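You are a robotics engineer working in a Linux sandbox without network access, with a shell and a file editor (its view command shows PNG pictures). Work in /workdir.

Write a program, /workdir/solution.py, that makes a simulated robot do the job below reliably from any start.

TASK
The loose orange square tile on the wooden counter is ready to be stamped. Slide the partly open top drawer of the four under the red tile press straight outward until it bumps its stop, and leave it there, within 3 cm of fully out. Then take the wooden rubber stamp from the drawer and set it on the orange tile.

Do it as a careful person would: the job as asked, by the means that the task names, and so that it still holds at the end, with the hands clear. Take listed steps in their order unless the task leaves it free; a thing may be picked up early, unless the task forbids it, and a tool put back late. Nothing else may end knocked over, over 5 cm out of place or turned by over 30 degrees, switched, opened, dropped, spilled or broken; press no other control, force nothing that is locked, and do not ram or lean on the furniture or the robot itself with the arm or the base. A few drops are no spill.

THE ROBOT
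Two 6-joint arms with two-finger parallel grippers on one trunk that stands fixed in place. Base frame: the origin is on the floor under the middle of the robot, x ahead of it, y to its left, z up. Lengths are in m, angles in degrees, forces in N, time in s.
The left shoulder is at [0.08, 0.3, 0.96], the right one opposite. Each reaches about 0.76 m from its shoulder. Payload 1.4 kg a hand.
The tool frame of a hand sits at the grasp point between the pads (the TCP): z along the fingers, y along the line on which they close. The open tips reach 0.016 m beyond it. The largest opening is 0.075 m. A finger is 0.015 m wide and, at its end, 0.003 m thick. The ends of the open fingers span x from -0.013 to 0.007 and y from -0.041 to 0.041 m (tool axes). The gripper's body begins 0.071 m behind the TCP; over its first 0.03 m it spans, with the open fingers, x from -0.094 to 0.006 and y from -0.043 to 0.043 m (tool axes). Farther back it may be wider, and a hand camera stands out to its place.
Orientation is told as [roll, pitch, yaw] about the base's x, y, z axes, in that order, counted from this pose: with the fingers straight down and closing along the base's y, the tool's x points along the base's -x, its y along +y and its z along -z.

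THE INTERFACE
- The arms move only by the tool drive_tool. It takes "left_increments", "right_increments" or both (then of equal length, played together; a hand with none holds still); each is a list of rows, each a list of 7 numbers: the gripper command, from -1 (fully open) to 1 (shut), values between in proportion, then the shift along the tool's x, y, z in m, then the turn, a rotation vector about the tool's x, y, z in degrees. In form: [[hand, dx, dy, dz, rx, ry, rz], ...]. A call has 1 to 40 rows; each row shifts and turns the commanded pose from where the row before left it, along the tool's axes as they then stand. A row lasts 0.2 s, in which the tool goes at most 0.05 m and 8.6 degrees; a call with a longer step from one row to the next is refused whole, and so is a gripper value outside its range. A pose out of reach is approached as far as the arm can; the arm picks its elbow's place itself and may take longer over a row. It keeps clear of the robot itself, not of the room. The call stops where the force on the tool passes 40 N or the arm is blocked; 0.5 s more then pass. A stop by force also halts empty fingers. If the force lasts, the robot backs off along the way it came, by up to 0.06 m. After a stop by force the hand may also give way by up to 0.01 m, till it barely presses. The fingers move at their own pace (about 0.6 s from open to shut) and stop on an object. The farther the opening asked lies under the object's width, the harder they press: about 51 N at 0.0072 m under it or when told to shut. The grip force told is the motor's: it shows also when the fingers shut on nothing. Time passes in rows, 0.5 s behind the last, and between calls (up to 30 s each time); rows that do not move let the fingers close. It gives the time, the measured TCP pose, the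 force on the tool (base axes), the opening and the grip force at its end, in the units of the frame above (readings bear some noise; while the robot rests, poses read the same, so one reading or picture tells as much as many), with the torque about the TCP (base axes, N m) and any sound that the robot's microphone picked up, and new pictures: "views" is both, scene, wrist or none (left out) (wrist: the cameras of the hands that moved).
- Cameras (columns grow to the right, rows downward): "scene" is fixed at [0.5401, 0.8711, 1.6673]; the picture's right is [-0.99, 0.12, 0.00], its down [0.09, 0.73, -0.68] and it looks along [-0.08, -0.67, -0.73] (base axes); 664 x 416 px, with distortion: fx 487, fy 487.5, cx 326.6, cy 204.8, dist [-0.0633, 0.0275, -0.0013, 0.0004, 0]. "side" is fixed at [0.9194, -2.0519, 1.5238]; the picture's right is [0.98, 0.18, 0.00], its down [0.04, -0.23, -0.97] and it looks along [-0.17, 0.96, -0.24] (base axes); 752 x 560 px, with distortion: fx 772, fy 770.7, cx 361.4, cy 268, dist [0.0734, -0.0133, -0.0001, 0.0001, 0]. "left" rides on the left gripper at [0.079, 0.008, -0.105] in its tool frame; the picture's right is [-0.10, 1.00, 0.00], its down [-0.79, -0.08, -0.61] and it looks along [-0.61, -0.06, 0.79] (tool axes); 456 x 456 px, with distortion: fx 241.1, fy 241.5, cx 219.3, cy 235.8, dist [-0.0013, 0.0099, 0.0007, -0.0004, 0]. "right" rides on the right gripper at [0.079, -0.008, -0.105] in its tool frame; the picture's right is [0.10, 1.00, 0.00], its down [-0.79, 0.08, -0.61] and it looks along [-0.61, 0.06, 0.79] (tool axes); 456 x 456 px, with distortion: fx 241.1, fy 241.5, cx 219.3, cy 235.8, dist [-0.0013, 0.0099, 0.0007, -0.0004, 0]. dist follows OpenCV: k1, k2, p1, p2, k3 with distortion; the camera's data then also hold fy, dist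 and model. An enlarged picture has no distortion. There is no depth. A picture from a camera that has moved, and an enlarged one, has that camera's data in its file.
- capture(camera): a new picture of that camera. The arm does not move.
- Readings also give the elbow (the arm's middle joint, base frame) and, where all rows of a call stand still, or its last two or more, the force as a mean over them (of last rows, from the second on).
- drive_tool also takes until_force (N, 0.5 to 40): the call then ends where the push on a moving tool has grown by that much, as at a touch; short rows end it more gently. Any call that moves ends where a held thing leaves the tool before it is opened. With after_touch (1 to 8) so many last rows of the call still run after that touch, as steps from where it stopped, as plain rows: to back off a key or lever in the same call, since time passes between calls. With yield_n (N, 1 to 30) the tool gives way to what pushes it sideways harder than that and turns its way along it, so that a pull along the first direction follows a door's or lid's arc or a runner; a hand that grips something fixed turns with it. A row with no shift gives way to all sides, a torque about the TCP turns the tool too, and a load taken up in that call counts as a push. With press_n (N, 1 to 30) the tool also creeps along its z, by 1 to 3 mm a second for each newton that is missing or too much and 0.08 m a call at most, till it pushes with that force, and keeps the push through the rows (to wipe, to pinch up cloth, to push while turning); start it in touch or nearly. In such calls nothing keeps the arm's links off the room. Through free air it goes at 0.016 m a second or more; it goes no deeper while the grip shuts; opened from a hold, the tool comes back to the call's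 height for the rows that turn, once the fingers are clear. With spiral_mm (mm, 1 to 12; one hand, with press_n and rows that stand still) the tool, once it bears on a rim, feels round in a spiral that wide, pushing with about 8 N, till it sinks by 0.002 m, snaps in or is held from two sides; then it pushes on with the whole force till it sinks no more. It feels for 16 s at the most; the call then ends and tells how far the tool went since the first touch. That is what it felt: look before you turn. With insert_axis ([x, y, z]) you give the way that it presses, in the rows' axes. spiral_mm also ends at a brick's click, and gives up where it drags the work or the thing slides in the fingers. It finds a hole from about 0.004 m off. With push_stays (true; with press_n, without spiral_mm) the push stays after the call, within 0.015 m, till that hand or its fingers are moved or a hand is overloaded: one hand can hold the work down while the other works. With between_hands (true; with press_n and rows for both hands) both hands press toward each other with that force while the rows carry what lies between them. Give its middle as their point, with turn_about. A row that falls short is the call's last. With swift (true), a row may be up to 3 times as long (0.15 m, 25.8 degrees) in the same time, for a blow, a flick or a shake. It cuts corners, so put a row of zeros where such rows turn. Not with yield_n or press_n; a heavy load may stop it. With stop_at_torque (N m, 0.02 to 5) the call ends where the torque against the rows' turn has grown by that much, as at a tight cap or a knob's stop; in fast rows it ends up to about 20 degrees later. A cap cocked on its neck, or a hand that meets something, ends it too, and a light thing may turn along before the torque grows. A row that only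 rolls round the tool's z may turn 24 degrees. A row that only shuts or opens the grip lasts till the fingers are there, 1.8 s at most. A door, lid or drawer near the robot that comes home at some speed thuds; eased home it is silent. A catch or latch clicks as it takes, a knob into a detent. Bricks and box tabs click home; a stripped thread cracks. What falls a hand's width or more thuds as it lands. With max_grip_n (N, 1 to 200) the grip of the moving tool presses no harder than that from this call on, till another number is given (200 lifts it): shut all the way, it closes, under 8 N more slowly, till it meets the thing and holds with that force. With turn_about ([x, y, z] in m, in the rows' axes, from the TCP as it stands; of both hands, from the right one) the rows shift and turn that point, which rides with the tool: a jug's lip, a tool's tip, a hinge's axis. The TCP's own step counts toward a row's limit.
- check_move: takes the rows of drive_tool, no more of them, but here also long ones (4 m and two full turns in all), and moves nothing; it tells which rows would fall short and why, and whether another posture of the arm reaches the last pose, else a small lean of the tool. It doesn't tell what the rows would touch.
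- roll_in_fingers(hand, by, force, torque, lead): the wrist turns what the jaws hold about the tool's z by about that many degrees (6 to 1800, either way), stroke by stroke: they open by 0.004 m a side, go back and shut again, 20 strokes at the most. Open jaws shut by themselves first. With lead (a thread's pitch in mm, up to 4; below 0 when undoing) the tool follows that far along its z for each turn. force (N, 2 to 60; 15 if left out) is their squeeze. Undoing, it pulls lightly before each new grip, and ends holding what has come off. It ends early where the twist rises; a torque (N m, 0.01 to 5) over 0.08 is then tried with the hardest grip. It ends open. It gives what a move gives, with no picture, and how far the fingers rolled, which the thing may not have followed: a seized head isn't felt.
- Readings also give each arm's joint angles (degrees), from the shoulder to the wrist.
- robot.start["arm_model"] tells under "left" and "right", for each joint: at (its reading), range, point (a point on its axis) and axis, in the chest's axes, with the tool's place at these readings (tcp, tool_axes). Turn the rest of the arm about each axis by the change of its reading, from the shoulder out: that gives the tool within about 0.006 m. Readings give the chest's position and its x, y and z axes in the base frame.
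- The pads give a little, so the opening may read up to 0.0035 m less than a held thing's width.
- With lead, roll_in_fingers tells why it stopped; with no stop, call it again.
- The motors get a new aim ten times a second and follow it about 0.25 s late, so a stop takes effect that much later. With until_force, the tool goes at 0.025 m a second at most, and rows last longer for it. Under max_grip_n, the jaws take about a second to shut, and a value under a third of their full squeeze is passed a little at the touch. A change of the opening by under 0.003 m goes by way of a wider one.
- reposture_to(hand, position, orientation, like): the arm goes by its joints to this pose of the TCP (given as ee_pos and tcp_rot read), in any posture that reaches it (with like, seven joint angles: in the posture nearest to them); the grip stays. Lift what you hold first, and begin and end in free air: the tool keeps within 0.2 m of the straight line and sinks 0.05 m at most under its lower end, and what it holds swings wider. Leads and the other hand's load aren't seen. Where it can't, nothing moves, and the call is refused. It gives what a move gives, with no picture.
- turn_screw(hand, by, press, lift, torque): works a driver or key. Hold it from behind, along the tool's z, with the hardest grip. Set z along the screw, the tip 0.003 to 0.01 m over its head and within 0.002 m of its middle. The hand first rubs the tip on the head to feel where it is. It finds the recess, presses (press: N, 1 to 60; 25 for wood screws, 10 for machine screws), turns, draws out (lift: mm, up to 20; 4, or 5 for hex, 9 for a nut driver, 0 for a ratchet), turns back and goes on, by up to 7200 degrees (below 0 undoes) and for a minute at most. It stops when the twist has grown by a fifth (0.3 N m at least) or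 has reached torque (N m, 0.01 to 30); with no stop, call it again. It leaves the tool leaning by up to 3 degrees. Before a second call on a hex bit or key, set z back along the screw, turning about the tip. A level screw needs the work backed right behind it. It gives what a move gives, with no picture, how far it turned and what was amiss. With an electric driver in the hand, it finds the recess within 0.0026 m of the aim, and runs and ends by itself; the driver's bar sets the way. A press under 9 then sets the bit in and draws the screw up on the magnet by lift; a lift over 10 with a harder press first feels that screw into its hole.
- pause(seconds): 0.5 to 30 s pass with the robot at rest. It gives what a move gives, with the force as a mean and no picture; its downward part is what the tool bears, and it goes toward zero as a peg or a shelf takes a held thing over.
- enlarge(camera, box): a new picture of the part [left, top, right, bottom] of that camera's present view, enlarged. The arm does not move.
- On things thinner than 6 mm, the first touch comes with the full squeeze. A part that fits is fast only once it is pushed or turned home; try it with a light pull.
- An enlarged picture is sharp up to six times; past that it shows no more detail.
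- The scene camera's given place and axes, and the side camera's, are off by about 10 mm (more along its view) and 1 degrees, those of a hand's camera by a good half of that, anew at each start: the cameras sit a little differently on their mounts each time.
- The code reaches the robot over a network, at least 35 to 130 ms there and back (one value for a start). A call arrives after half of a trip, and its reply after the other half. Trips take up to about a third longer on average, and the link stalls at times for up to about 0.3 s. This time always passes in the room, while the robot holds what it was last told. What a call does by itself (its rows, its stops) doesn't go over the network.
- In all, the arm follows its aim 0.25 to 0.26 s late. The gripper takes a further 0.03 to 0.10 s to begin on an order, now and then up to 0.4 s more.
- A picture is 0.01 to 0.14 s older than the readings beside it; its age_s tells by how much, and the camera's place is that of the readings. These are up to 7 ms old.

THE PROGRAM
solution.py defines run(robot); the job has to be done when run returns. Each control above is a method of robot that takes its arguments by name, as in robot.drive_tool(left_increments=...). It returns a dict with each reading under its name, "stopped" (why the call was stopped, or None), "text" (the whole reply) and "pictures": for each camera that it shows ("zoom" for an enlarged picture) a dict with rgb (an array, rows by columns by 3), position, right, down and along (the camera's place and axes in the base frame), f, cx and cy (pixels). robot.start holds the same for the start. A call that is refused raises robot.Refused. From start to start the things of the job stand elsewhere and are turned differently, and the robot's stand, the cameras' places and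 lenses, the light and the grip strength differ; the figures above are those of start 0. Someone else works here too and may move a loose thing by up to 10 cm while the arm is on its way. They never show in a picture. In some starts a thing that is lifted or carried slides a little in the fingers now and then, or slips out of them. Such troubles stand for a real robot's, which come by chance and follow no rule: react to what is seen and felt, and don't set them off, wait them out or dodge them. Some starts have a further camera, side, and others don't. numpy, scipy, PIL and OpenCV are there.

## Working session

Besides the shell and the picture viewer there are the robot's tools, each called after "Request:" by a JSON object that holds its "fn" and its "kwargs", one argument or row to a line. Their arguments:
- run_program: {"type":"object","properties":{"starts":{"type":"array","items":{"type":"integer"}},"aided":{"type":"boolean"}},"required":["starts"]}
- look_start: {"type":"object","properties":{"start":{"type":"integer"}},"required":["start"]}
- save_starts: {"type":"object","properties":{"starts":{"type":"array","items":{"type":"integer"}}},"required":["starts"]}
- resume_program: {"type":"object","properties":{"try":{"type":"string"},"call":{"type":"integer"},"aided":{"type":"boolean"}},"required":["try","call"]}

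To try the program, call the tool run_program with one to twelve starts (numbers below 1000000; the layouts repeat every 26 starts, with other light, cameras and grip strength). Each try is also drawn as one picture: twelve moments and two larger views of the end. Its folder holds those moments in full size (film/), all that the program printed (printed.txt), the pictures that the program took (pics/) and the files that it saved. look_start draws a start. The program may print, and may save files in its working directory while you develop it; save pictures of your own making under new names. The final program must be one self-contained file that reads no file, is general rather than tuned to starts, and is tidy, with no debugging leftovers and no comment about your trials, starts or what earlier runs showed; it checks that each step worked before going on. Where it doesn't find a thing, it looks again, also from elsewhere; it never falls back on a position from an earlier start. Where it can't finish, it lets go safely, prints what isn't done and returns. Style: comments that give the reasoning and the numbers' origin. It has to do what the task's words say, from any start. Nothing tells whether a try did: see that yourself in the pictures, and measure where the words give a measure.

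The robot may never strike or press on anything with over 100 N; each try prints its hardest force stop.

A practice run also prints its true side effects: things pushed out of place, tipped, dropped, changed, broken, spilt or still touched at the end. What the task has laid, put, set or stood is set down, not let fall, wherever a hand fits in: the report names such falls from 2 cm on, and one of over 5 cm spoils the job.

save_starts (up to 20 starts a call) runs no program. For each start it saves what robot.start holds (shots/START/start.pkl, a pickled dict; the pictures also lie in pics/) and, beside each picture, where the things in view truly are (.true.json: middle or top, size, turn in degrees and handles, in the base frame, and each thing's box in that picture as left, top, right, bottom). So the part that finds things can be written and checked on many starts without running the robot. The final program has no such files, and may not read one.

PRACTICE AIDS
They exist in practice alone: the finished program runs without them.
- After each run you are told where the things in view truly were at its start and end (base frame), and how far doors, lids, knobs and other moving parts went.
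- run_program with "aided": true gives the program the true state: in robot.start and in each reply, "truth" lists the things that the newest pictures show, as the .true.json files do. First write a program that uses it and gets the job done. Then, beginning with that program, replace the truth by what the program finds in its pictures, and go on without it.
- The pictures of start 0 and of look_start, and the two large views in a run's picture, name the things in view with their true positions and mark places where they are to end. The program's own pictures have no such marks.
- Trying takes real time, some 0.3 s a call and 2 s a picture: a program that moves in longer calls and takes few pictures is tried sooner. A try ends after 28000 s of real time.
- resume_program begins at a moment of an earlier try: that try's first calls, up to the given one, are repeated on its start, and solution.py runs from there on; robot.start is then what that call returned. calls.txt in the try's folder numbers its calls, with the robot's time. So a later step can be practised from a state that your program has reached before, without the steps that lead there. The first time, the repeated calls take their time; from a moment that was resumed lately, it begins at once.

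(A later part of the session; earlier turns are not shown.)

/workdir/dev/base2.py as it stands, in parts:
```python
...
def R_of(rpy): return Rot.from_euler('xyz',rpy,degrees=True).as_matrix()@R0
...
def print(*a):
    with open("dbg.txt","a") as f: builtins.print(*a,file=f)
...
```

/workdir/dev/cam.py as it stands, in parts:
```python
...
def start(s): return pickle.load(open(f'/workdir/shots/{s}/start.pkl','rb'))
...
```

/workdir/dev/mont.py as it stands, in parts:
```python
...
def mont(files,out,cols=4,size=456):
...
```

Request:
{"fn": "run_program", "kwargs": {
  "starts": [1,3,4,10,11,12,13,14,15,17,18,19],
  "aided": true
}}

```text
start 1: the program ran to its end; ended at 34 s after 15 calls; force stops 0; side effects: none; picture: runs/006_start1/film.png
truly, at the start (base frame, m): top counter drawer middle [0.784, 0.242, 0.779], slid to 0.1 (shut 0.0, open 0.475); terracotta tile middle [0.598, 0.381, 0.915], turned -52.0 degrees; round-end wooden modelling tool middle [0.68, 0.298, 0.762], turned 45.0 degrees; pointed wooden modelling tool middle [0.722, 0.255, 0.762], turned 47.0 degrees; slant-end wooden modelling tool middle [0.764, 0.213, 0.762], turned 49.0 degrees; press ram middle [0.785, 0.318, 1.048], slid to -0.0 (shut 0.0, open 0.05); pencil middle [0.795, 0.182, 0.763], turned 48.0 degrees
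truly, at the end (base frame, m): top counter drawer middle [0.519, -0.023, 0.779], slid to 0.475 (shut 0.0, open 0.475); rubber stamp middle [0.621, 0.149, 0.795], turned -73.0 degrees; terracotta tile middle [0.598, 0.381, 0.915], turned -52.0 degrees; round-end wooden modelling tool middle [0.414, 0.033, 0.762], turned 45.0 degrees; pointed wooden modelling tool middle [0.457, -0.01, 0.762], turned 47.0 degrees; slant-end wooden modelling tool middle [0.499, -0.052, 0.762], turned 49.0 degrees; pencil middle [0.53, -0.083, 0.763], turned 48.0 degrees; ruler middle [0.636, -0.104, 0.761], turned 45.0 degrees; press ram middle [0.785, 0.318, 1.048], slid to -0.0 (shut 0.0, open 0.05)
truly, parts that move: top counter drawer slides from 0 (shut) to 475 (open) mm: 100 at the start, 100 to 475 on the way, 475 at the end; press ram slides from 0 (shut) to 50 (open) mm: -0 at the start, -0 to -0 on the way, -0 at the end; second counter drawer slides from 0 (shut) to 475 (open) mm: 0 at the start, 0 to 0 on the way, 0 at the end

start 3: the program ran to its end; ended at 35 s after 15 calls; force stops 0; side effects: none; picture: runs/006_start3/film.png
truly, at the start (base frame, m): top counter drawer middle [0.854, 0.242, 0.779], slid to 0.1 (shut 0.0, open 0.475); rubber stamp middle [0.873, 0.291, 0.795], turned 89.0 degrees; terracotta tile middle [0.687, 0.376, 0.915], turned 146.0 degrees; pointed wooden modelling tool middle [0.715, 0.244, 0.762], turned 47.0 degrees
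truly, at the end (base frame, m): top counter drawer middle [0.589, -0.023, 0.779], slid to 0.475 (shut 0.0, open 0.475); rubber stamp middle [0.608, 0.025, 0.795], turned 89.0 degrees; terracotta tile middle [0.687, 0.376, 0.915], turned 146.0 degrees; round-end wooden modelling tool middle [0.407, 0.021, 0.762], turned 45.0 degrees; pointed wooden modelling tool middle [0.45, -0.021, 0.762], turned 47.0 degrees; slant-end wooden modelling tool middle [0.492, -0.064, 0.762], turned 49.0 degrees; pencil middle [0.6, -0.083, 0.763], turned 48.0 degrees; ruler middle [0.706, -0.104, 0.761], turned 45.0 degrees; press ram middle [0.856, 0.318, 1.048], slid to -0.0 (shut 0.0, open 0.05)
truly, parts that move: top counter drawer slides from 0 (shut) to 475 (open) mm: 100 at the start, 99.7 to 475 on the way, 475 at the end; press ram slides from 0 (shut) to 50 (open) mm: -0 at the start, -0 to -0 on the way, -0 at the end; second counter drawer slides from 0 (shut) to 475 (open) mm: 0 at the start, 0 to 0 on the way, 0 at the end

start 4: the program ran to its end; ended at 35 s after 15 calls; force stops 0; side effects: none; picture: runs/006_start4/film.png
truly, at the start (base frame, m): top counter drawer middle [0.819, 0.207, 0.779], slid to 0.1 (shut 0.0, open 0.475); terracotta tile middle [0.638, 0.324, 0.915], turned 72.0 degrees; small ring mould middle [0.759, 0.331, 0.632], turned 45.0 degrees
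truly, at the end (base frame, m): top counter drawer middle [0.554, -0.058, 0.779], slid to 0.475 (shut 0.0, open 0.475); rubber stamp middle [0.714, 0.11, 0.795], turned -66.0 degrees; terracotta tile middle [0.638, 0.324, 0.915], turned 72.0 degrees; round-end wooden modelling tool middle [0.518, 0.132, 0.762], turned 45.0 degrees; pointed wooden modelling tool middle [0.561, 0.09, 0.762], turned 47.0 degrees; slant-end wooden modelling tool middle [0.603, 0.047, 0.762], turned 49.0 degrees; pencil middle [0.565, -0.118, 0.763], turned 48.0 degrees; ruler middle [0.671, -0.139, 0.761], turned 45.0 degrees; press ram middle [0.82, 0.283, 1.048], slid to -0.0 (shut 0.0, open 0.05)
truly, parts that move: top counter drawer slides from 0 (shut) to 475 (open) mm: 100 at the start, 100 to 475 on the way, 475 at the end; press ram slides from 0 (shut) to 50 (open) mm: -0 at the start, -0 to -0 on the way, -0 at the end; second counter drawer slides from 0 (shut) to 475 (open) mm: 0 at the start, 0 to 0 on the way, 0 at the end

start 10: the program ran to its end; ended at 36 s after 15 calls; force stops 0; side effects: none; picture: runs/006_start10/film.png
truly, at the start (base frame, m): top counter drawer middle [0.819, 0.136, 0.779], slid to 0.1 (shut 0.0, open 0.475); terracotta tile middle [0.633, 0.267, 0.915], turned -29.0 degrees; round-end wooden modelling tool middle [0.712, 0.194, 0.762], turned 45.0 degrees; pointed wooden modelling tool middle [0.754, 0.152, 0.762], turned 47.0 degrees
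truly, at the end (base frame, m): top counter drawer middle [0.554, -0.129, 0.779], slid to 0.4749 (shut 0.0, open 0.475); rubber stamp middle [0.569, 0.095, 0.795], turned -56.0 degrees; terracotta tile middle [0.633, 0.267, 0.915], turned -29.0 degrees; round-end wooden modelling tool middle [0.447, -0.071, 0.762], turned 45.0 degrees; pointed wooden modelling tool middle [0.489, -0.113, 0.762], turned 47.0 degrees; slant-end wooden modelling tool middle [0.532, -0.155, 0.762], turned 49.0 degrees; pencil middle [0.565, -0.189, 0.763], turned 48.0 degrees; ruler middle [0.671, -0.21, 0.761], turned 45.0 degrees; press ram middle [0.82, 0.212, 1.048], slid to -0.0 (shut 0.0, open 0.05)
truly, parts that move: top counter drawer slides from 0 (shut) to 475 (open) mm: 100 at the start, 99.9 to 474.9 on the way, 474.9 at the end; press ram slides from 0 (shut) to 50 (open) mm: -0 at the start, -0 to -0 on the way, -0 at the end; second counter drawer slides from 0 (shut) to 475 (open) mm: 0 at the start, 0 to 0 on the way, 0 at the end

start 11: the program ran to its end; ended at 34 s after 15 calls; force stops 0; side effects: none; picture: runs/006_start11/film.png
truly, at the start (base frame, m): top counter drawer middle [0.784, 0.242, 0.779], slid to 0.1 (shut 0.0, open 0.475); terracotta tile middle [0.665, 0.424, 0.915], turned 158.0 degrees; round-end wooden modelling tool middle [0.678, 0.299, 0.762], turned 45.0 degrees; pointed wooden modelling tool middle [0.721, 0.257, 0.762], turned 47.0 degrees; slant-end wooden modelling tool middle [0.763, 0.214, 0.762], turned 49.0 degrees; press ram middle [0.785, 0.318, 1.048], slid to -0.0 (shut 0.0, open 0.05); pencil middle [0.795, 0.182, 0.763], turned 48.0 degrees
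truly, at the end (base frame, m): top counter drawer middle [0.518, -0.023, 0.779], slid to 0.475 (shut 0.0, open 0.475); rubber stamp middle [0.5, 0.202, 0.795], turned 109.0 degrees; terracotta tile middle [0.665, 0.424, 0.915], turned 158.0 degrees; round-end wooden modelling tool middle [0.413, 0.034, 0.762], turned 45.0 degrees; pointed wooden modelling tool middle [0.455, -0.008, 0.762], turned 47.0 degrees; slant-end wooden modelling tool middle [0.498, -0.051, 0.762], turned 49.0 degrees; pencil middle [0.53, -0.083, 0.763], turned 48.0 degrees; ruler middle [0.636, -0.104, 0.761], turned 45.0 degrees; press ram middle [0.785, 0.318, 1.048], slid to -0.0 (shut 0.0, open 0.05)
truly, parts that move: top counter drawer slides from 0 (shut) to 475 (open) mm: 100 at the start, 100 to 475 on the way, 475 at the end; press ram slides from 0 (shut) to 50 (open) mm: -0 at the start, -0 to -0 on the way, -0 at the end; second counter drawer slides from 0 (shut) to 475 (open) mm: 0 at the start, 0 to 0 on the way, 0 at the end

start 12: the program ran to its end; ended at 35 s after 15 calls; force stops 0; side effects: none; picture: runs/006_start12/film.png
truly, at the start (base frame, m): top counter drawer middle [0.854, 0.171, 0.779], slid to 0.1 (shut 0.0, open 0.475); terracotta tile middle [0.669, 0.225, 0.915], turned 106.0 degrees; round-end wooden modelling tool middle [0.692, 0.235, 0.762], turned 45.0 degrees; slant-end wooden modelling tool middle [0.776, 0.15, 0.762], turned 49.0 degrees
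truly, at the end (base frame, m): top counter drawer middle [0.589, -0.094, 0.779], slid to 0.4749 (shut 0.0, open 0.475); rubber stamp middle [0.602, 0.104, 0.795], turned -111.0 degrees; terracotta tile middle [0.669, 0.225, 0.915], turned 106.0 degrees; round-end wooden modelling tool middle [0.426, -0.03, 0.762], turned 45.0 degrees; pointed wooden modelling tool middle [0.469, -0.073, 0.762], turned 47.0 degrees; slant-end wooden modelling tool middle [0.511, -0.115, 0.762], turned 49.0 degrees; pencil middle [0.6, -0.153, 0.763], turned 48.0 degrees; ruler middle [0.706, -0.175, 0.761], turned 45.0 degrees; press ram middle [0.856, 0.247, 1.048], slid to -0.0 (shut 0.0, open 0.05)
truly, parts that move: top counter drawer slides from 0 (shut) to 475 (open) mm: 100 at the start, 99.9 to 474.9 on the way, 474.9 at the end; press ram slides from 0 (shut) to 50 (open) mm: -0 at the start, -0 to -0 on the way, -0 at the end; second counter drawer slides from 0 (shut) to 475 (open) mm: 0 at the start, 0 to 0 on the way, 0 at the end

start 13: the program ran to its end; ended at 34 s after 15 calls; force stops 0; side effects: none; picture: runs/006_start13/film.png
truly, at the start (base frame, m): top counter drawer middle [0.819, 0.207, 0.779], slid to 0.1 (shut 0.0, open 0.475); terracotta tile middle [0.605, 0.293, 0.915], turned 157.0 degrees; round-end wooden modelling tool middle [0.658, 0.319, 0.762], turned 45.0 degrees; pointed wooden modelling tool middle [0.701, 0.276, 0.762], turned 47.0 degrees; slant-end wooden modelling tool middle [0.743, 0.234, 0.762], turned 49.0 degrees; small ring mould middle [0.759, 0.331, 0.632], turned 45.0 degrees
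truly, at the end (base frame, m): top counter drawer middle [0.554, -0.058, 0.779], slid to 0.4748 (shut 0.0, open 0.475); rubber stamp middle [0.644, 0.142, 0.795], turned -33.0 degrees; terracotta tile middle [0.605, 0.293, 0.915], turned 157.0 degrees; round-end wooden modelling tool middle [0.393, 0.054, 0.762], turned 45.0 degrees; pointed wooden modelling tool middle [0.436, 0.011, 0.762], turned 47.0 degrees; slant-end wooden modelling tool middle [0.478, -0.031, 0.762], turned 49.0 degrees; pencil middle [0.565, -0.118, 0.763], turned 48.0 degrees; ruler middle [0.671, -0.139, 0.761], turned 45.0 degrees; press ram middle [0.82, 0.283, 1.048], slid to -0.0 (shut 0.0, open 0.05)
truly, parts that move: top counter drawer slides from 0 (shut) to 475 (open) mm: 100 at the start, 100 to 474.8 on the way, 474.8 at the end; press ram slides from 0 (shut) to 50 (open) mm: -0 at the start, -0 to -0 on the way, -0 at the end; second counter drawer slides from 0 (shut) to 475 (open) mm: 0 at the start, 0 to 0 on the way, 0 at the end

start 14: the program ran to its end; ended at 35 s after 15 calls; force stops 0; side effects: none; picture: runs/006_start14/film.png
truly, at the start (base frame, m): top counter drawer middle [0.819, 0.277, 0.779], slid to 0.1 (shut 0.0, open 0.475); terracotta tile middle [0.637, 0.416, 0.915], turned 171.0 degrees; round-end wooden modelling tool middle [0.705, 0.343, 0.762], turned 45.0 degrees; pointed wooden modelling tool middle [0.747, 0.301, 0.762], turned 47.0 degrees; slant-end wooden modelling tool middle [0.79, 0.258, 0.762], turned 49.0 degrees
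truly, at the end (base frame, m): top counter drawer middle [0.554, 0.012, 0.779], slid to 0.475 (shut 0.0, open 0.475); rubber stamp middle [0.622, 0.185, 0.795], turned -64.0 degrees; terracotta tile middle [0.637, 0.416, 0.915], turned 171.0 degrees; round-end wooden modelling tool middle [0.44, 0.078, 0.762], turned 45.0 degrees; pointed wooden modelling tool middle [0.482, 0.035, 0.762], turned 47.0 degrees; slant-end wooden modelling tool middle [0.525, -0.007, 0.762], turned 49.0 degrees; pencil middle [0.565, -0.047, 0.763], turned 48.0 degrees; ruler middle [0.671, -0.069, 0.761], turned 45.0 degrees; press ram middle [0.82, 0.354, 1.048], slid to -0.0 (shut 0.0, open 0.05)
truly, parts that move: top counter drawer slides from 0 (shut) to 475 (open) mm: 100 at the start, 100 to 475 on the way, 475 at the end; press ram slides from 0 (shut) to 50 (open) mm: -0 at the start, -0 to -0 on the way, -0 at the end; second counter drawer slides from 0 (shut) to 475 (open) mm: 0 at the start, 0 to 0 on the way, 0 at the end

start 15: the program ran to its end; ended at 35 s after 15 calls; force stops 0; side effects: none; picture: runs/006_start15/film.png
truly, at the start (base frame, m): top counter drawer middle [0.89, 0.207, 0.779], slid to 0.1 (shut 0.0, open 0.475); terracotta tile middle [0.732, 0.367, 0.915], turned 66.0 degrees; round-end wooden modelling tool middle [0.73, 0.273, 0.762], turned 45.0 degrees; pointed wooden modelling tool middle [0.772, 0.231, 0.762], turned 47.0 degrees
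truly, at the end (base frame, m): top counter drawer middle [0.625, -0.058, 0.779], slid to 0.475 (shut 0.0, open 0.475); rubber stamp middle [0.689, 0.19, 0.795], turned 77.0 degrees; terracotta tile middle [0.732, 0.367, 0.915], turned 66.0 degrees; round-end wooden modelling tool middle [0.465, 0.008, 0.762], turned 45.0 degrees; pointed wooden modelling tool middle [0.507, -0.035, 0.762], turned 47.0 degrees; slant-end wooden modelling tool middle [0.549, -0.077, 0.762], turned 49.0 degrees; pencil middle [0.636, -0.118, 0.763], turned 48.0 degrees; ruler middle [0.742, -0.139, 0.761], turned 45.0 degrees; press ram middle [0.891, 0.283, 1.048], slid to -0.0 (shut 0.0, open 0.05)
truly, parts that move: top counter drawer slides from 0 (shut) to 475 (open) mm: 100 at the start, 99.9 to 475 on the way, 475 at the end; press ram slides from 0 (shut) to 50 (open) mm: -0 at the start, -0 to -0 on the way, -0 at the end; second counter drawer slides from 0 (shut) to 475 (open) mm: 0 at the start, 0 to 0 on the way, 0 at the end

start 17: the program ran to its end; ended at 35 s after 15 calls; force stops 0; side effects: none; picture: runs/006_start17/film.png
truly, at the start (base frame, m): top counter drawer middle [0.819, 0.277, 0.779], slid to 0.1 (shut 0.0, open 0.475); terracotta tile middle [0.605, 0.368, 0.915], turned 36.0 degrees; round-end wooden modelling tool middle [0.704, 0.388, 0.762], turned 45.0 degrees; pointed wooden modelling tool middle [0.746, 0.346, 0.762], turned 47.0 degrees; slant-end wooden modelling tool middle [0.788, 0.303, 0.762], turned 49.0 degrees
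truly, at the end (base frame, m): top counter drawer middle [0.554, 0.012, 0.779], slid to 0.475 (shut 0.0, open 0.475); rubber stamp middle [0.671, 0.207, 0.795], turned -152.0 degrees; terracotta tile middle [0.605, 0.368, 0.915], turned 36.0 degrees; round-end wooden modelling tool middle [0.438, 0.123, 0.762], turned 45.0 degrees; pointed wooden modelling tool middle [0.481, 0.081, 0.762], turned 47.0 degrees; slant-end wooden modelling tool middle [0.523, 0.038, 0.762], turned 49.0 degrees; pencil middle [0.565, -0.047, 0.763], turned 48.0 degrees; ruler middle [0.671, -0.069, 0.761], turned 45.0 degrees; press ram middle [0.82, 0.354, 1.048], slid to -0.0 (shut 0.0, open 0.05)
truly, parts that move: top counter drawer slides from 0 (shut) to 475 (open) mm: 100 at the start, 100 to 475 on the way, 475 at the end; press ram slides from 0 (shut) to 50 (open) mm: -0 at the start, -0 to -0 on the way, -0 at the end; second counter drawer slides from 0 (shut) to 475 (open) mm: 0 at the start, 0 to 0 on the way, 0 at the end

start 18: the program ran to its end; ended at 36 s after 15 calls; force stops 0; side effects: none; picture: runs/006_start18/film.png
truly, at the start (base frame, m): top counter drawer middle [0.819, 0.277, 0.779], slid to 0.1 (shut 0.0, open 0.475); terracotta tile middle [0.62, 0.366, 0.915], turned -170.0 degrees; pointed wooden modelling tool middle [0.696, 0.296, 0.762], turned 47.0 degrees; slant-end wooden modelling tool middle [0.738, 0.253, 0.762], turned 49.0 degrees
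truly, at the end (base frame, m): top counter drawer middle [0.554, 0.012, 0.779], slid to 0.475 (shut 0.0, open 0.475); rubber stamp middle [0.65, 0.134, 0.795], turned 98.0 degrees; terracotta tile middle [0.62, 0.366, 0.915], turned -170.0 degrees; round-end wooden modelling tool middle [0.388, 0.073, 0.762], turned 45.0 degrees; pointed wooden modelling tool middle [0.431, 0.03, 0.762], turned 47.0 degrees; slant-end wooden modelling tool middle [0.473, -0.012, 0.762], turned 49.0 degrees; pencil middle [0.565, -0.047, 0.763], turned 48.0 degrees; ruler middle [0.671, -0.069, 0.761], turned 45.0 degrees; press ram middle [0.82, 0.354, 1.048], slid to -0.0 (shut 0.0, open 0.05)
truly, parts that move: top counter drawer slides from 0 (shut) to 475 (open) mm: 100 at the start, 100 to 475 on the way, 475 at the end; press ram slides from 0 (shut) to 50 (open) mm: -0 at the start, -0 to -0 on the way, -0 at the end; second counter drawer slides from 0 (shut) to 475 (open) mm: 0 at the start, 0 to 0 on the way, 0 at the end

start 19: the program ran to its end; ended at 35 s after 15 calls; force stops 0; side effects: none; picture: runs/006_start19/film.png
truly, at the start (base frame, m): top counter drawer middle [0.784, 0.171, 0.779], slid to 0.1 (shut 0.0, open 0.475); terracotta tile middle [0.606, 0.33, 0.915], turned 134.0 degrees; round-end wooden modelling tool middle [0.607, 0.221, 0.762], turned 45.0 degrees; pointed wooden modelling tool middle [0.649, 0.178, 0.762], turned 47.0 degrees; slant-end wooden modelling tool middle [0.692, 0.136, 0.762], turned 49.0 degrees; press ram middle [0.785, 0.247, 1.048], slid to -0.0 (shut 0.0, open 0.05)
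truly, at the end (base frame, m): top counter drawer middle [0.519, -0.094, 0.779], slid to 0.4748 (shut 0.0, open 0.475); rubber stamp middle [0.573, 0.133, 0.795], turned 79.0 degrees; terracotta tile middle [0.606, 0.33, 0.915], turned 134.0 degrees; round-end wooden modelling tool middle [0.342, -0.044, 0.762], turned 45.0 degrees; pointed wooden modelling tool middle [0.384, -0.087, 0.762], turned 47.0 degrees; slant-end wooden modelling tool middle [0.426, -0.129, 0.762], turned 49.0 degrees; pencil middle [0.53, -0.153, 0.763], turned 48.0 degrees; ruler middle [0.636, -0.175, 0.761], turned 45.0 degrees; press ram middle [0.785, 0.247, 1.048], slid to -0.0 (shut 0.0, open 0.05)
truly, parts that move: top counter drawer slides from 0 (shut) to 475 (open) mm: 100 at the start, 100 to 474.9 on the way, 474.8 at the end; press ram slides from 0 (shut) to 50 (open) mm: -0 at the start, -0 to -0 on the way, -0 at the end; second counter drawer slides from 0 (shut) to 475 (open) mm: 0 at the start, 0 to 0 on the way, 0 at the end
```

Request:
{"fn": "run_program", "kwargs": {
  "starts": [20,22,23,8],
  "aided": true
}}

```text
start 20: the program ran to its end; ended at 35 s after 15 calls; force stops 0; side effects: none; picture: runs/007_start20/film.png
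truly, at the start (base frame, m): top counter drawer middle [0.784, 0.242, 0.779], slid to 0.1 (shut 0.0, open 0.475); terracotta tile middle [0.614, 0.298, 0.915], turned 42.0 degrees; pointed wooden modelling tool middle [0.653, 0.325, 0.762], turned 47.0 degrees; slant-end wooden modelling tool middle [0.695, 0.282, 0.762], turned 49.0 degrees; press ram middle [0.785, 0.318, 1.048], slid to -0.0 (shut 0.0, open 0.05); pencil middle [0.795, 0.182, 0.763], turned 48.0 degrees
truly, at the end (base frame, m): top counter drawer middle [0.519, -0.023, 0.779], slid to 0.4742 (shut 0.0, open 0.475); rubber stamp middle [0.577, 0.242, 0.795], turned -86.0 degrees; terracotta tile middle [0.614, 0.298, 0.915], turned 42.0 degrees; pointed wooden modelling tool middle [0.388, 0.06, 0.762], turned 47.0 degrees; round-end wooden modelling tool middle [0.346, 0.102, 0.762], turned 45.0 degrees; slant-end wooden modelling tool middle [0.43, 0.018, 0.762], turned 49.0 degrees; pencil middle [0.53, -0.082, 0.763], turned 48.0 degrees; ruler middle [0.636, -0.103, 0.761], turned 45.0 degrees; press ram middle [0.785, 0.318, 1.048], slid to -0.0 (shut 0.0, open 0.05)
truly, parts that move: top counter drawer slides from 0 (shut) to 475 (open) mm: 100 at the start, 100 to 475 on the way, 474.2 at the end; press ram slides from 0 (shut) to 50 (open) mm: -0 at the start, -0 to -0 on the way, -0 at the end; second counter drawer slides from 0 (shut) to 475 (open) mm: 0 at the start, 0 to 0 on the way, 0 at the end; third counter drawer slides from 0 (shut) to 475 (open) mm: 0 at the start, 0 to 0 on the way, 0 at the end

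start 22: the program ran to its end; ended at 35 s after 15 calls; force stops 0; side effects: none; picture: runs/007_start22/film.png
truly, at the start (base frame, m): top counter drawer middle [0.819, 0.207, 0.779], slid to 0.1 (shut 0.0, open 0.475); terracotta tile middle [0.69, 0.194, 0.915], turned -45.0 degrees; round-end wooden modelling tool middle [0.752, 0.366, 0.762], turned 45.0 degrees; pointed wooden modelling tool middle [0.795, 0.324, 0.762], turned 47.0 degrees; small ring mould middle [0.759, 0.331, 0.632], turned 45.0 degrees
truly, at the end (base frame, m): top counter drawer middle [0.554, -0.058, 0.779], slid to 0.4745 (shut 0.0, open 0.475); rubber stamp middle [0.643, 0.12, 0.795], turned -98.0 degrees; terracotta tile middle [0.69, 0.194, 0.915], turned -45.0 degrees; round-end wooden modelling tool middle [0.488, 0.101, 0.762], turned 45.0 degrees; pointed wooden modelling tool middle [0.53, 0.059, 0.762], turned 47.0 degrees; slant-end wooden modelling tool middle [0.572, 0.017, 0.762], turned 49.0 degrees; pencil middle [0.565, -0.118, 0.763], turned 48.0 degrees; ruler middle [0.671, -0.139, 0.761], turned 45.0 degrees; press ram middle [0.82, 0.283, 1.048], slid to -0.0 (shut 0.0, open 0.05)
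truly, parts that move: top counter drawer slides from 0 (shut) to 475 (open) mm: 100 at the start, 98.8 to 475 on the way, 474.5 at the end; press ram slides from 0 (shut) to 50 (open) mm: -0 at the start, -0 to -0 on the way, -0 at the end; second counter drawer slides from 0 (shut) to 475 (open) mm: 0 at the start, 0 to 0 on the way, 0 at the end; third counter drawer slides from 0 (shut) to 475 (open) mm: 0 at the start, 0 to 0 on the way, 0 at the end

start 23: the program ran to its end; ended at 35 s after 15 calls; force stops 1, the hardest at 40 N; side effects: none; picture: runs/007_start23/film.png
truly, at the start (base frame, m): top counter drawer middle [0.784, 0.171, 0.779], slid to 0.1 (shut 0.0, open 0.475); terracotta tile middle [0.566, 0.271, 0.915], turned -59.0 degrees; press ram middle [0.785, 0.247, 1.048], slid to -0.0 (shut 0.0, open 0.05)
truly, at the end (base frame, m): top counter drawer middle [0.518, -0.094, 0.779], slid to 0.475 (shut 0.0, open 0.475); rubber stamp middle [0.591, 0.15, 0.795], turned 34.0 degrees; terracotta tile middle [0.566, 0.271, 0.915], turned -59.0 degrees; round-end wooden modelling tool middle [0.467, 0.081, 0.762], turned 45.0 degrees; pointed wooden modelling tool middle [0.509, 0.038, 0.762], turned 47.0 degrees; slant-end wooden modelling tool middle [0.552, -0.004, 0.762], turned 49.0 degrees; pencil middle [0.53, -0.154, 0.763], turned 48.0 degrees; ruler middle [0.636, -0.175, 0.761], turned 45.0 degrees; press ram middle [0.785, 0.247, 1.048], slid to -0.0 (shut 0.0, open 0.05)
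truly, parts that move: top counter drawer slides from 0 (shut) to 475 (open) mm: 100 at the start, 99.9 to 475 on the way, 475 at the end; press ram slides from 0 (shut) to 50 (open) mm: -0 at the start, -0 to -0 on the way, -0 at the end; second counter drawer slides from 0 (shut) to 475 (open) mm: 0 at the start, 0 to 0 on the way, 0 at the end

start 8: the program ran to its end; ended at 35 s after 15 calls; force stops 0; side effects: none; picture: runs/007_start8/film.png
truly, at the start (base frame, m): top counter drawer middle [0.819, 0.207, 0.779], slid to 0.1 (shut 0.0, open 0.475); rubber stamp middle [0.977, 0.357, 0.795], turned 145.0 degrees; terracotta tile middle [0.682, 0.385, 0.915], turned -153.0 degrees; round-end wooden modelling tool middle [0.715, 0.329, 0.762], turned 45.0 degrees; pointed wooden modelling tool middle [0.757, 0.286, 0.762], turned 47.0 degrees; slant-end wooden modelling tool middle [0.8, 0.244, 0.762], turned 49.0 degrees; small ring mould middle [0.759, 0.331, 0.632], turned 45.0 degrees
truly, at the end (base frame, m): top counter drawer middle [0.554, -0.058, 0.779], slid to 0.4749 (shut 0.0, open 0.475); rubber stamp middle [0.711, 0.092, 0.795], turned 145.0 degrees; terracotta tile middle [0.682, 0.385, 0.915], turned -153.0 degrees; round-end wooden modelling tool middle [0.45, 0.064, 0.762], turned 45.0 degrees; pointed wooden modelling tool middle [0.492, 0.021, 0.762], turned 47.0 degrees; slant-end wooden modelling tool middle [0.535, -0.021, 0.762], turned 49.0 degrees; pencil middle [0.565, -0.118, 0.763], turned 48.0 degrees; ruler middle [0.671, -0.139, 0.761], turned 45.0 degrees; press ram middle [0.82, 0.283, 1.048], slid to -0.0 (shut 0.0, open 0.05)
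truly, parts that move: top counter drawer slides from 0 (shut) to 475 (open) mm: 100 at the start, 100 to 474.9 on the way, 474.9 at the end; press ram slides from 0 (shut) to 50 (open) mm: -0 at the start, -0 to -0 on the way, -0 at the end; second counter drawer slides from 0 (shut) to 475 (open) mm: 0 at the start, 0 to 0 on the way, 0 at the end
```

```bash
cd /workdir; cat > dev/data.py <<'E'
import pickle,glob,re,numpy as np,sys
sys.path.insert(0,'/workdir/dev')
from cam import *
def runs(pat):
    out=[]
    for d in sorted(glob.glob(f'/workdir/runs/{pat}')):
        try: out.append((int(d.split('start')[-1]),pickle.load(open(d+'/log.pkl','rb'))))
        except FileNotFoundError: pass
    return out
def truth(r,name):
    t=r.get('truth',[]); t=t['things'] if isinstance(t,dict) else t
    for x in t:
        if x['name']==name: return x
E
python3 - <<'E'
import sys; sys.path.insert(0,'/workdir/dev')
from data import *; from mont import mont
ims=[]
for s,L in runs('00[56]_*'):
    if s in (25,11,4):
        for tag,r in L:
            if tag in ('L1','R1','R2','R6','L2','L3'):
                ims.append(r['pictures']['left' if tag[0]=='L' else 'right']['rgb'][:,:,::-1].copy())
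mont(ims,'/workdir/dev/v.png',6,333)
E
```

```text
(no output)
```

View /workdir/dev/v.png

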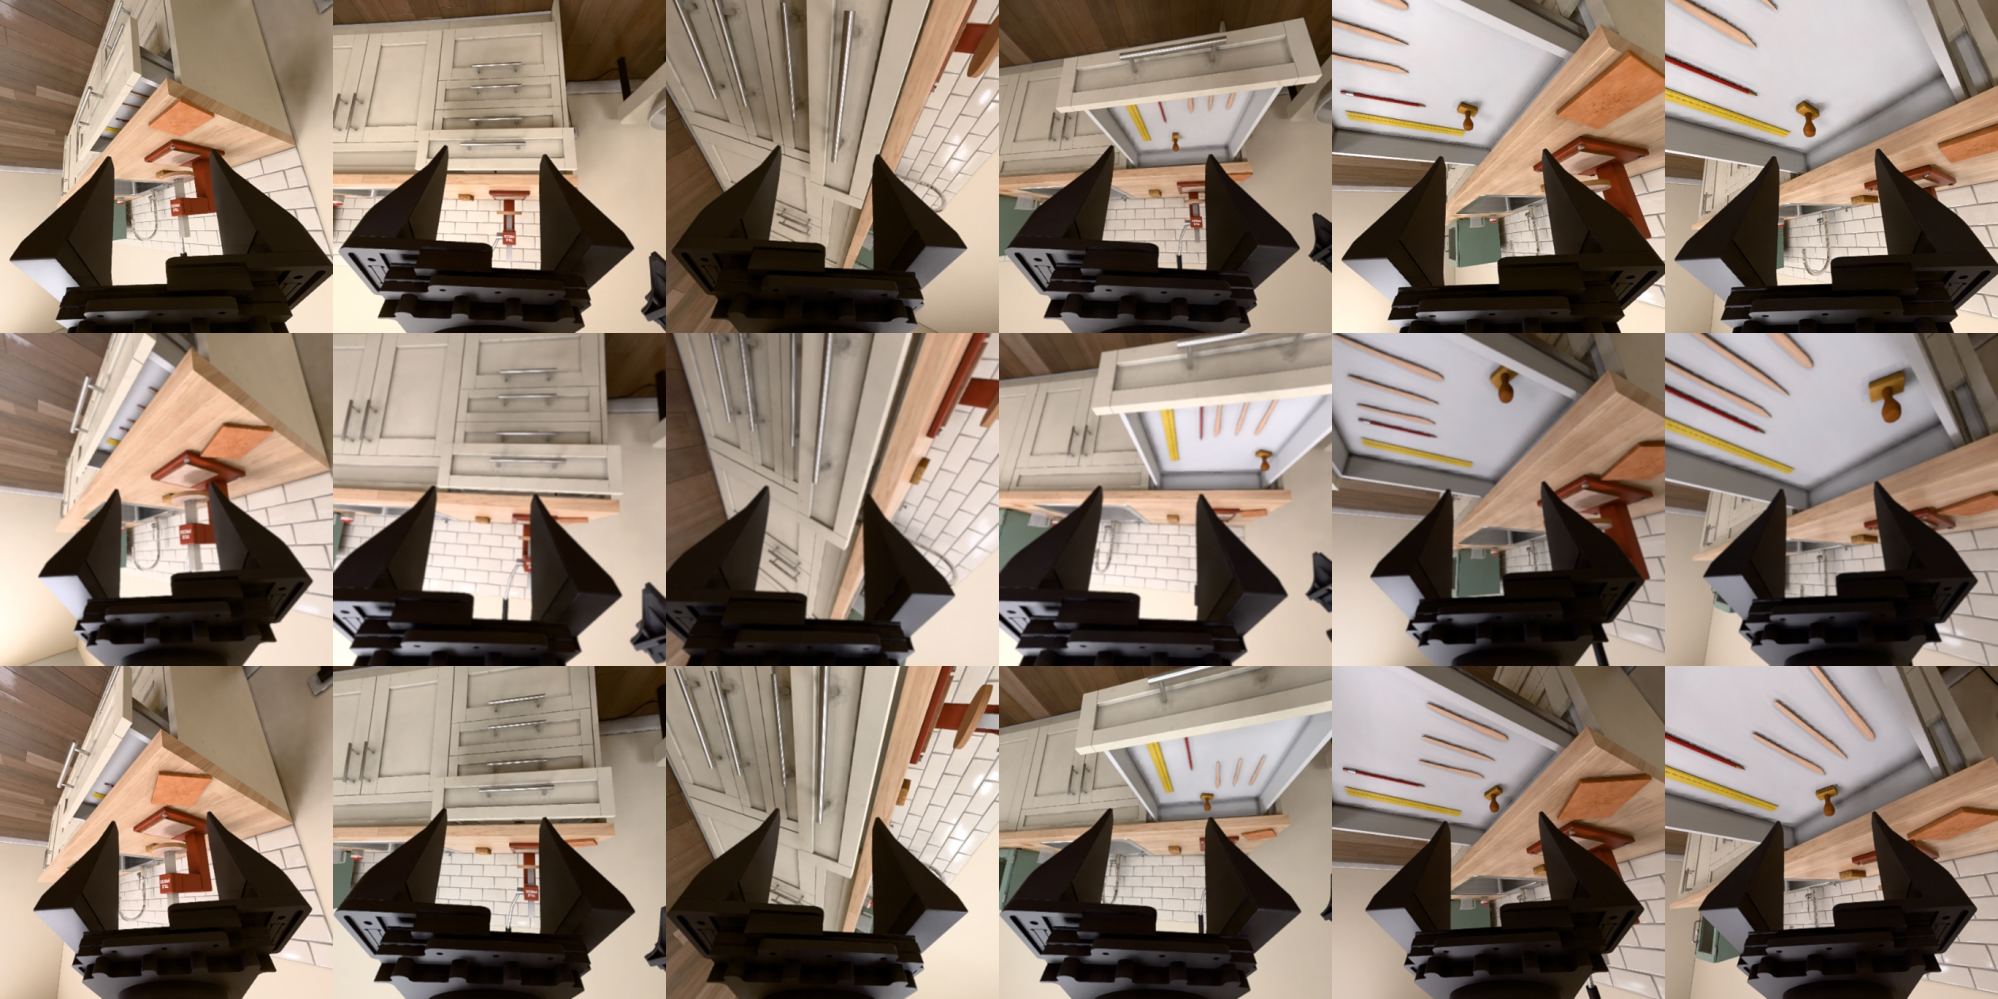

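```bash
cd /workdir; cut -c1-230 runs/007_start23/dbg.txt | tail -13; grep -h "R4\|plan" runs/006_start{15,3,12}/dbg.txt | cut -c1-200; python3 - <<'E'
import sys; sys.path.insert(0,'/workdir/dev')
from data import *; from kin import *
np.set_printoptions(precision=4,suppress=True,linewidth=200)
for s in (0,25,11,4,19):
    st=start(s)
    for h in ('left','right'):
        c=Cam(st['pictures'][h]); R=R_of(st[h+'_tcp_rot']); print(s,h,R.T@(c.p-st[h+'_ee_pos']),R.T@c.R[:,2],c.K[[0,1,0,1],[0,1,2,2]],c.d)
E
```

```text
R2 right t 9.2 got [ 0.513 -0.095  0.865] err [-0.001  0.004  0.006] rot err [-0.3 -0.9  0.5] F [0.1, 0.7, 1.2] w 0.0752 q [ 10.  35. 123. -39.  59.  73.] None
R3 right t 10.6 got [ 0.57  -0.043  0.822] err [-0.002 -0.002  0.   ] rot err [ 0.6 -0.4  0.3] F [-4.4, -2.2, 2.2] w 0.0562 q [ 15.  52. 103. -38.  63.  77.] None
R4 right t 13.7 got [0.612 0.001 0.797] err [0.    0.001 0.003] rot err [ 0.2 -0.4  0. ] F [-7.1, -2.3, 3.8] w 0.0562 q [ 19.  64.  84. -31.  66.  78.] None
R5 right t 15.5 got [ 0.612 -0.     0.795] err [-0.    -0.001 -0.002] rot err [ 1.5  3.4 -1.6] F [-3.6, -2.8, 1.9] w 0.0121 q [ 19.  64.  84. -30.  67.  82.] None
pull right t 20.7 got [ 0.376 -0.238  0.793] err [ 0.005  0.003 -0.002] rot err [ 2.2  0.8 -0.8] F [1.2, 5.5, 0.4] w 0.012 q [-18.  39. 152. -55.  36.  56.] None
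pull right t 23.4 got [ 0.344 -0.267  0.794] err [0.025 0.027 0.001] rot err [0.6 0.3 0.3] F [0.6, 0.2, 0.9] w 0.012 q [-27.  36. 153. -42.  30.  43.] stopped in row 11 (right hand): the force on the tool passed its limit at 40 N 
pulled 0.37816165855358747
open right t 25.2 got [ 0.345 -0.268  0.794] err [ 0.001 -0.001  0.   ] rot err [-0.2 -0.5 -0. ] F [1.3, -0.3, -0.4] w 0.0569 q [-27.  36. 153. -42.  30.  43.] None
back right t 26.1 got [ 0.322 -0.294  0.807] err [ 0.002 -0.001 -0.004] rot err [-0.8 -0.  -0.3] F [3.0, 2.3, -4.2] w 0.0569 q [-36.  29. 152. -20.  27.  26.] None
up right t 27.7 got [ 0.317 -0.292  0.935] err [-0.005  0.002 -0.003] rot err [0.6 1.  0.1] F [1.0, 1.9, -3.9] w 0.0569 q [-36.  -4. 145.  23.  26.  26.] None
R6 right t 31.1 got [ 0.361 -0.333  1.082] err [ 0.001 -0.003  0.002] rot err [ 0.4 -0.2 -0.3] F [0.3, 0.0, -1.7] w 0.0753 q [-14.  -7.  91.  69.  66. -38.] None
L2 left t 32.9 got [0.408 0.141 1.053] err [-0.003  0.002  0.003] rot err [-0.5 -0.3 -0.3] F [0.4, 0.8, 2.3] w 0.075 q [26.  6. 85. 57. 95.  9.] None
L3 left t 34.5 got [0.429 0.029 0.976] err [-0.002  0.001 -0.004] rot err [ 0.4  0.7 -0.1] F [-3.6, 4.6, -1.6] w 0.075 q [ 42.  26.  76.  53. 114.  41.] None
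plan (np.float64(9.67283539346605), np.float64(15.17283539346605), 35, 20, 0)
R4 right t 13.6 got [0.719 0.034 0.795] err [ 0.001 -0.001 -0.   ] rot err [-0.  -0.3 -0.1] F [-13.6, -5.5, 5.1] w 0.0559 q [ 20.  92.  30. -11.  76.  85.] None
plan (np.float64(16.764408616460347), np.float64(16.764408616460347), 45, 25, 0)
R4 right t 13.6 got [0.677 0.066 0.773] err [-0.005 -0.005 -0.022] rot err [-1.3  3.2 -0.1] F [-3.1, -2.4, 1.4] w 0.0562 q [23. 92. 25.  2. 70. 80.] None
plan (20.0, np.float64(30.715676121333402), 45, 25, 0)
R4 right t 13.7 got [ 0.684 -0.003  0.794] err [ 0.001 -0.003 -0.   ] rot err [ 0.4 -0.1 -0.1] F [-9.0, -2.4, 3.2] w 0.0557 q [ 16.  79.  51. -13.  64.  77.] None
0 left [ 0.0788  0.0081 -0.1055] [-0.6094 -0.0592  0.7907] [241.1 241.5 219.3 235.8] [-0.0013  0.0099  0.0007 -0.0004  0.    ]
0 right [ 0.0789 -0.0075 -0.1048] [-0.6097  0.0598  0.7904] [241.1 241.5 219.3 235.8] [-0.0013  0.0099  0.0007 -0.0004  0.    ]
25 left [ 0.0796  0.0074 -0.1056] [-0.6106 -0.059   0.7898] [241.1 241.5 219.3 235.8] [-0.0013  0.0099  0.0007 -0.0004  0.    ]
25 right [ 0.0795 -0.0083 -0.1048] [-0.61    0.0606  0.7901] [241.1 241.5 219.3 235.8] [-0.0013  0.0099  0.0007 -0.0004  0.    ]
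11 left [ 0.0791  0.008  -0.1053] [-0.6093 -0.057   0.7909] [241.1 241.5 219.3 235.8] [-0.0013  0.0099  0.0007 -0.0004  0.    ]
11 right [ 0.0792 -0.0073 -0.1051] [-0.6094  0.061   0.7905] [241.1 241.5 219.3 235.8] [-0.0013  0.0099  0.0007 -0.0004  0.    ]
4 left [ 0.0791  0.0085 -0.1054] [-0.6089 -0.0592  0.791 ] [241.1 241.5 219.3 235.8] [-0.0013  0.0099  0.0007 -0.0004  0.    ]
4 right [ 0.0795 -0.0072 -0.105 ] [-0.6091  0.0599  0.7908] [241.1 241.5 219.3 235.8] [-0.0013  0.0099  0.0007 -0.0004  0.    ]
19 left [ 0.0785  0.0071 -0.1054] [-0.6093 -0.0582  0.7908] [241.1 241.5 219.3 235.8] [-0.0013  0.0099  0.0007 -0.0004  0.    ]
19 right [ 0.0785 -0.0083 -0.1051] [-0.6097  0.0614  0.7902] [241.1 241.5 219.3 235.8] [-0.0013  0.0099  0.0007 -0.0004  0.    ]
```

```bash
cd /workdir; cat > dev/t6.py <<'E'
import sys; sys.path.insert(0,'/workdir/dev')
from data import *; from kin import *; from mont import mont
np.set_printoptions(precision=4,suppress=True,linewidth=200)
def tips(imgs):
    g=np.max([cv2.GaussianBlur(i.astype(np.float32).max(2),(0,0),0.7) for i in imgs],0)
    roi=g[150:260,110:350]; th=(np.percentile(roi,3)+np.percentile(roi,60))/2
    n,lab=cv2.connectedComponents((g<th).astype(np.uint8)); m=lab==np.bincount(lab[380:,150:300].ravel())[1:].argmax()+1
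    out=[]
    for x0,x1 in ((100,222),(222,360)):
        ys,xs=np.nonzero(m[:,x0:x1]); top=ys.min(); k=ys<=top+2; out.append([xs[k].mean()+x0,top])
    return np.array(out),g,m
if __name__=='__main__':
  ims=[];A={'left':[],'right':[]}
  for s,L in runs('00[567]_*'):
    for h in ('left','right'):
        pics=[r['pictures'][h] for t,r in L if t in ('start','L1','R1') and h in r['pictures']]
        t,g,m=tips([p['rgb'] for p in pics]); st=L[0][1]; c=Cam(st['pictures'][h]); R=R_of(st[h+'_tcp_rot'])
        r=c.ray(t)@R; o=R.T@(c.p-st[h+'_ee_pos'])
        k=np.linalg.lstsq(np.c_[-r[0],r[1]],[0,0.078,0],rcond=None)[0]; mid=o+(r[0]*k[0]+r[1]*k[1])/2
        A[h].append(mid); 
        if len(ims)<12:
            im=cv2.cvtColor(g.astype(np.uint8),cv2.COLOR_GRAY2BGR); im=cv2.resize(im[150:350,120:320],None,fx=2,fy=2,interpolation=cv2.INTER_CUBIC)
            for p in t: cv2.circle(im,(int((p[0]-120)*2+1),int((p[1]-150)*2+1)),2,(0,0,255),-1)
            ims.append(im)
  for h in A: print(h,np.mean(A[h],0),np.std(A[h],0),np.abs(A[h]-np.mean(A[h],0)).max(0))
  mont(ims,'dev/v.png',6,330)
E
python3 dev/t6.py
```

```text
left [ 0.0057 -0.0015  0.0149] [0.0053 0.0042 0.0085] [0.0107 0.0105 0.0157]
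right [ 0.0057 -0.0015  0.0167] [0.0097 0.0035 0.0113] [0.0373 0.0066 0.0432]
```

View /workdir/dev/v.png

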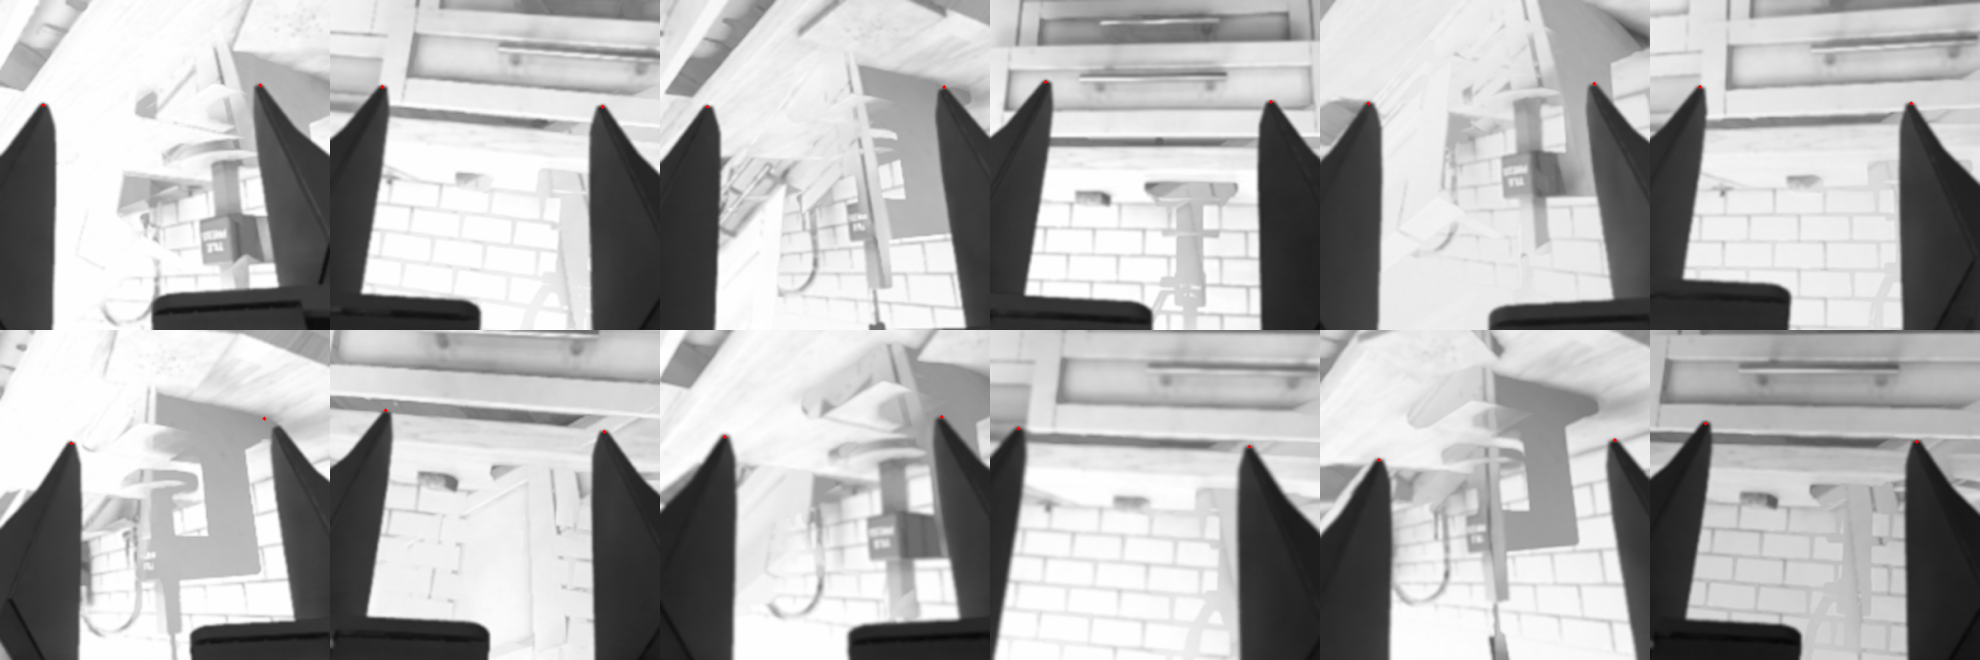

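```bash
cd /workdir; cat > dev/t7.py <<'E'
import sys; sys.path.insert(0,'/workdir/dev')
from data import *; from kin import *; from mont import mont
np.set_printoptions(precision=4,suppress=True,linewidth=200)
TIP=np.array([0.005,0,0.016])
IN=[];OUT=[];mids=[];sil=[]
for s,L in runs('00[567]_*'):
    for h in ('left','right'):
        pics=[r['pictures'][h] for t,r in L if t in ('start','L1','R1','L2','L3','R6','R2') and h in r['pictures']]
        g=np.max([cv2.GaussianBlur(p['rgb'].astype(np.float32).max(2),(0,0),0.5) for p in pics],0)
        g4=cv2.resize(g,None,fx=4,fy=4,interpolation=cv2.INTER_LINEAR)
        roi=g[150:260,110:350]; th=(np.percentile(roi,3)+np.percentile(roi,50))/2
        n,lab=cv2.connectedComponents((g4<th).astype(np.uint8)); m=lab==np.bincount(lab[1500:,600:1200].ravel())[1:].argmax()+1
        st=L[0][1]; c=Cam(st['pictures'][h]); R=R_of(st[h+'_tcp_rot']); t=[]
        for x0,x1 in ((400,888),(888,1440)):
            ys,xs=np.nonzero(m[:,x0:x1]); top=ys.min(); k=ys<=top+3; t.append([xs[k].mean()+x0,top])
        f=lambda p:(np.array(p,float)+0.5)/4-0.5
        r=c.ray(f(t))@R; o=R.T@(c.p-st[h+'_ee_pos'])
        k=np.linalg.lstsq(np.c_[-r[0],r[1]],[0,0.078,0],rcond=None)[0]; mid=(r[0]*k[0]+r[1]*k[1])/2; mids.append(o+mid); o=TIP-mid
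        cs=max(cv2.findContours(m.astype(np.uint8),cv2.RETR_EXTERNAL,cv2.CHAIN_APPROX_NONE)[0],key=len)[:,0]
        rr=c.ray(f(cs))@R; sil.append((h,o+rr*((0.008-o[0])/rr[:,0])[:,None]))
        for (tx,ty),sg in zip(t,(-1,1)):
            a=[];b=[]
            for y in range(int(ty)+2,int(ty)+420,4):
                row=m[y]; x=888
                if row[x]: break
                while 0<x<1823 and not row[x]: x+=sg
                a.append([x,y])
                while 0<x<1823 and row[x]: x+=sg
                b.append([x,y])
            ra=c.ray(f(a))@R; rb=c.ray(f(b))@R
            IN.append(o+ra*((sg*0.0375-o[1])/ra[:,1])[:,None]); X=o+rb*((0.006-o[0])/rb[:,0])[:,None]; X[:,1]*=sg; OUT.append(X)
print(np.mean(mids,0),np.median(mids,0),np.std(mids,0))
im=np.full((700,1500,3),255,np.uint8)
for X in IN:
    for p in X: cv2.circle(im,(int(450+p[0]*5000),int(120-p[2]*5000)),1,(255,0,0),-1)
for X in OUT:
    for p in X: cv2.circle(im,(int(400+p[1]*5000),int(120-p[2]*5000)),1,(0,0,255),-1)
for h,X in sil[:16]:
    for p in X[::6]: cv2.circle(im,(int(1170+p[1]*4000),int(120-p[2]*4000)),1,(0,160,0) if h=='left' else (160,0,160),-1)
cv2.imwrite('dev/v.png',im)
I=np.vstack(IN);O=np.vstack(OUT)
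for x in (-0.002,-0.005,-0.008,-0.011,-0.014,-0.018,-0.022,-0.026,-0.03,-0.04): k=abs(I[:,0]-x)<0.001; print('in',x,np.percentile(I[k,2],[25,50,75]) if k.any() else '')
for z in (0.014,0.01,0.005,0,-0.005,-0.01,-0.015,-0.02,-0.03,-0.04,-0.05): k=abs(O[:,2]-z)<0.001; print('out',z,np.percentile(O[k,1],[25,50,75]) if k.any() else '')
E
python3 dev/t7.py
```

```text
[ 0.0068 -0.0008  0.0138] [ 0.0065 -0.0008  0.0143] [0.0047 0.0035 0.0063]
in -0.002 [0.0158 0.0163 0.0169]
in -0.005 [0.0154 0.0159 0.0166]
in -0.008 [0.0127 0.0137 0.0149]
in -0.011 [0.0095 0.0104 0.0116]
in -0.014 [0.0062 0.0071 0.0081]
in -0.018 [0.0013 0.0024 0.0036]
in -0.022 [-0.0051 -0.0037 -0.0021]
in -0.026 [-0.0119 -0.0101 -0.0083]
in -0.03 [-0.0184 -0.0163 -0.0145]
in -0.04 [-0.0294 -0.0284 -0.0272]
out 0.014 [0.0394 0.0395 0.0397]
out 0.01 [0.0401 0.0403 0.0404]
out 0.005 [0.041  0.0412 0.0414]
out 0 [0.0418 0.0421 0.0423]
out -0.005 [0.0427 0.0429 0.0432]
out -0.01 [0.0435 0.0438 0.0441]
out -0.015 [0.0451 0.0455 0.0458]
out -0.02 [0.0471 0.0476 0.0479]
out -0.03 [0.0512 0.0517 0.0522]
out -0.04 [0.0553 0.056  0.0564]
out -0.05 [0.0588 0.0596 0.0603]
```

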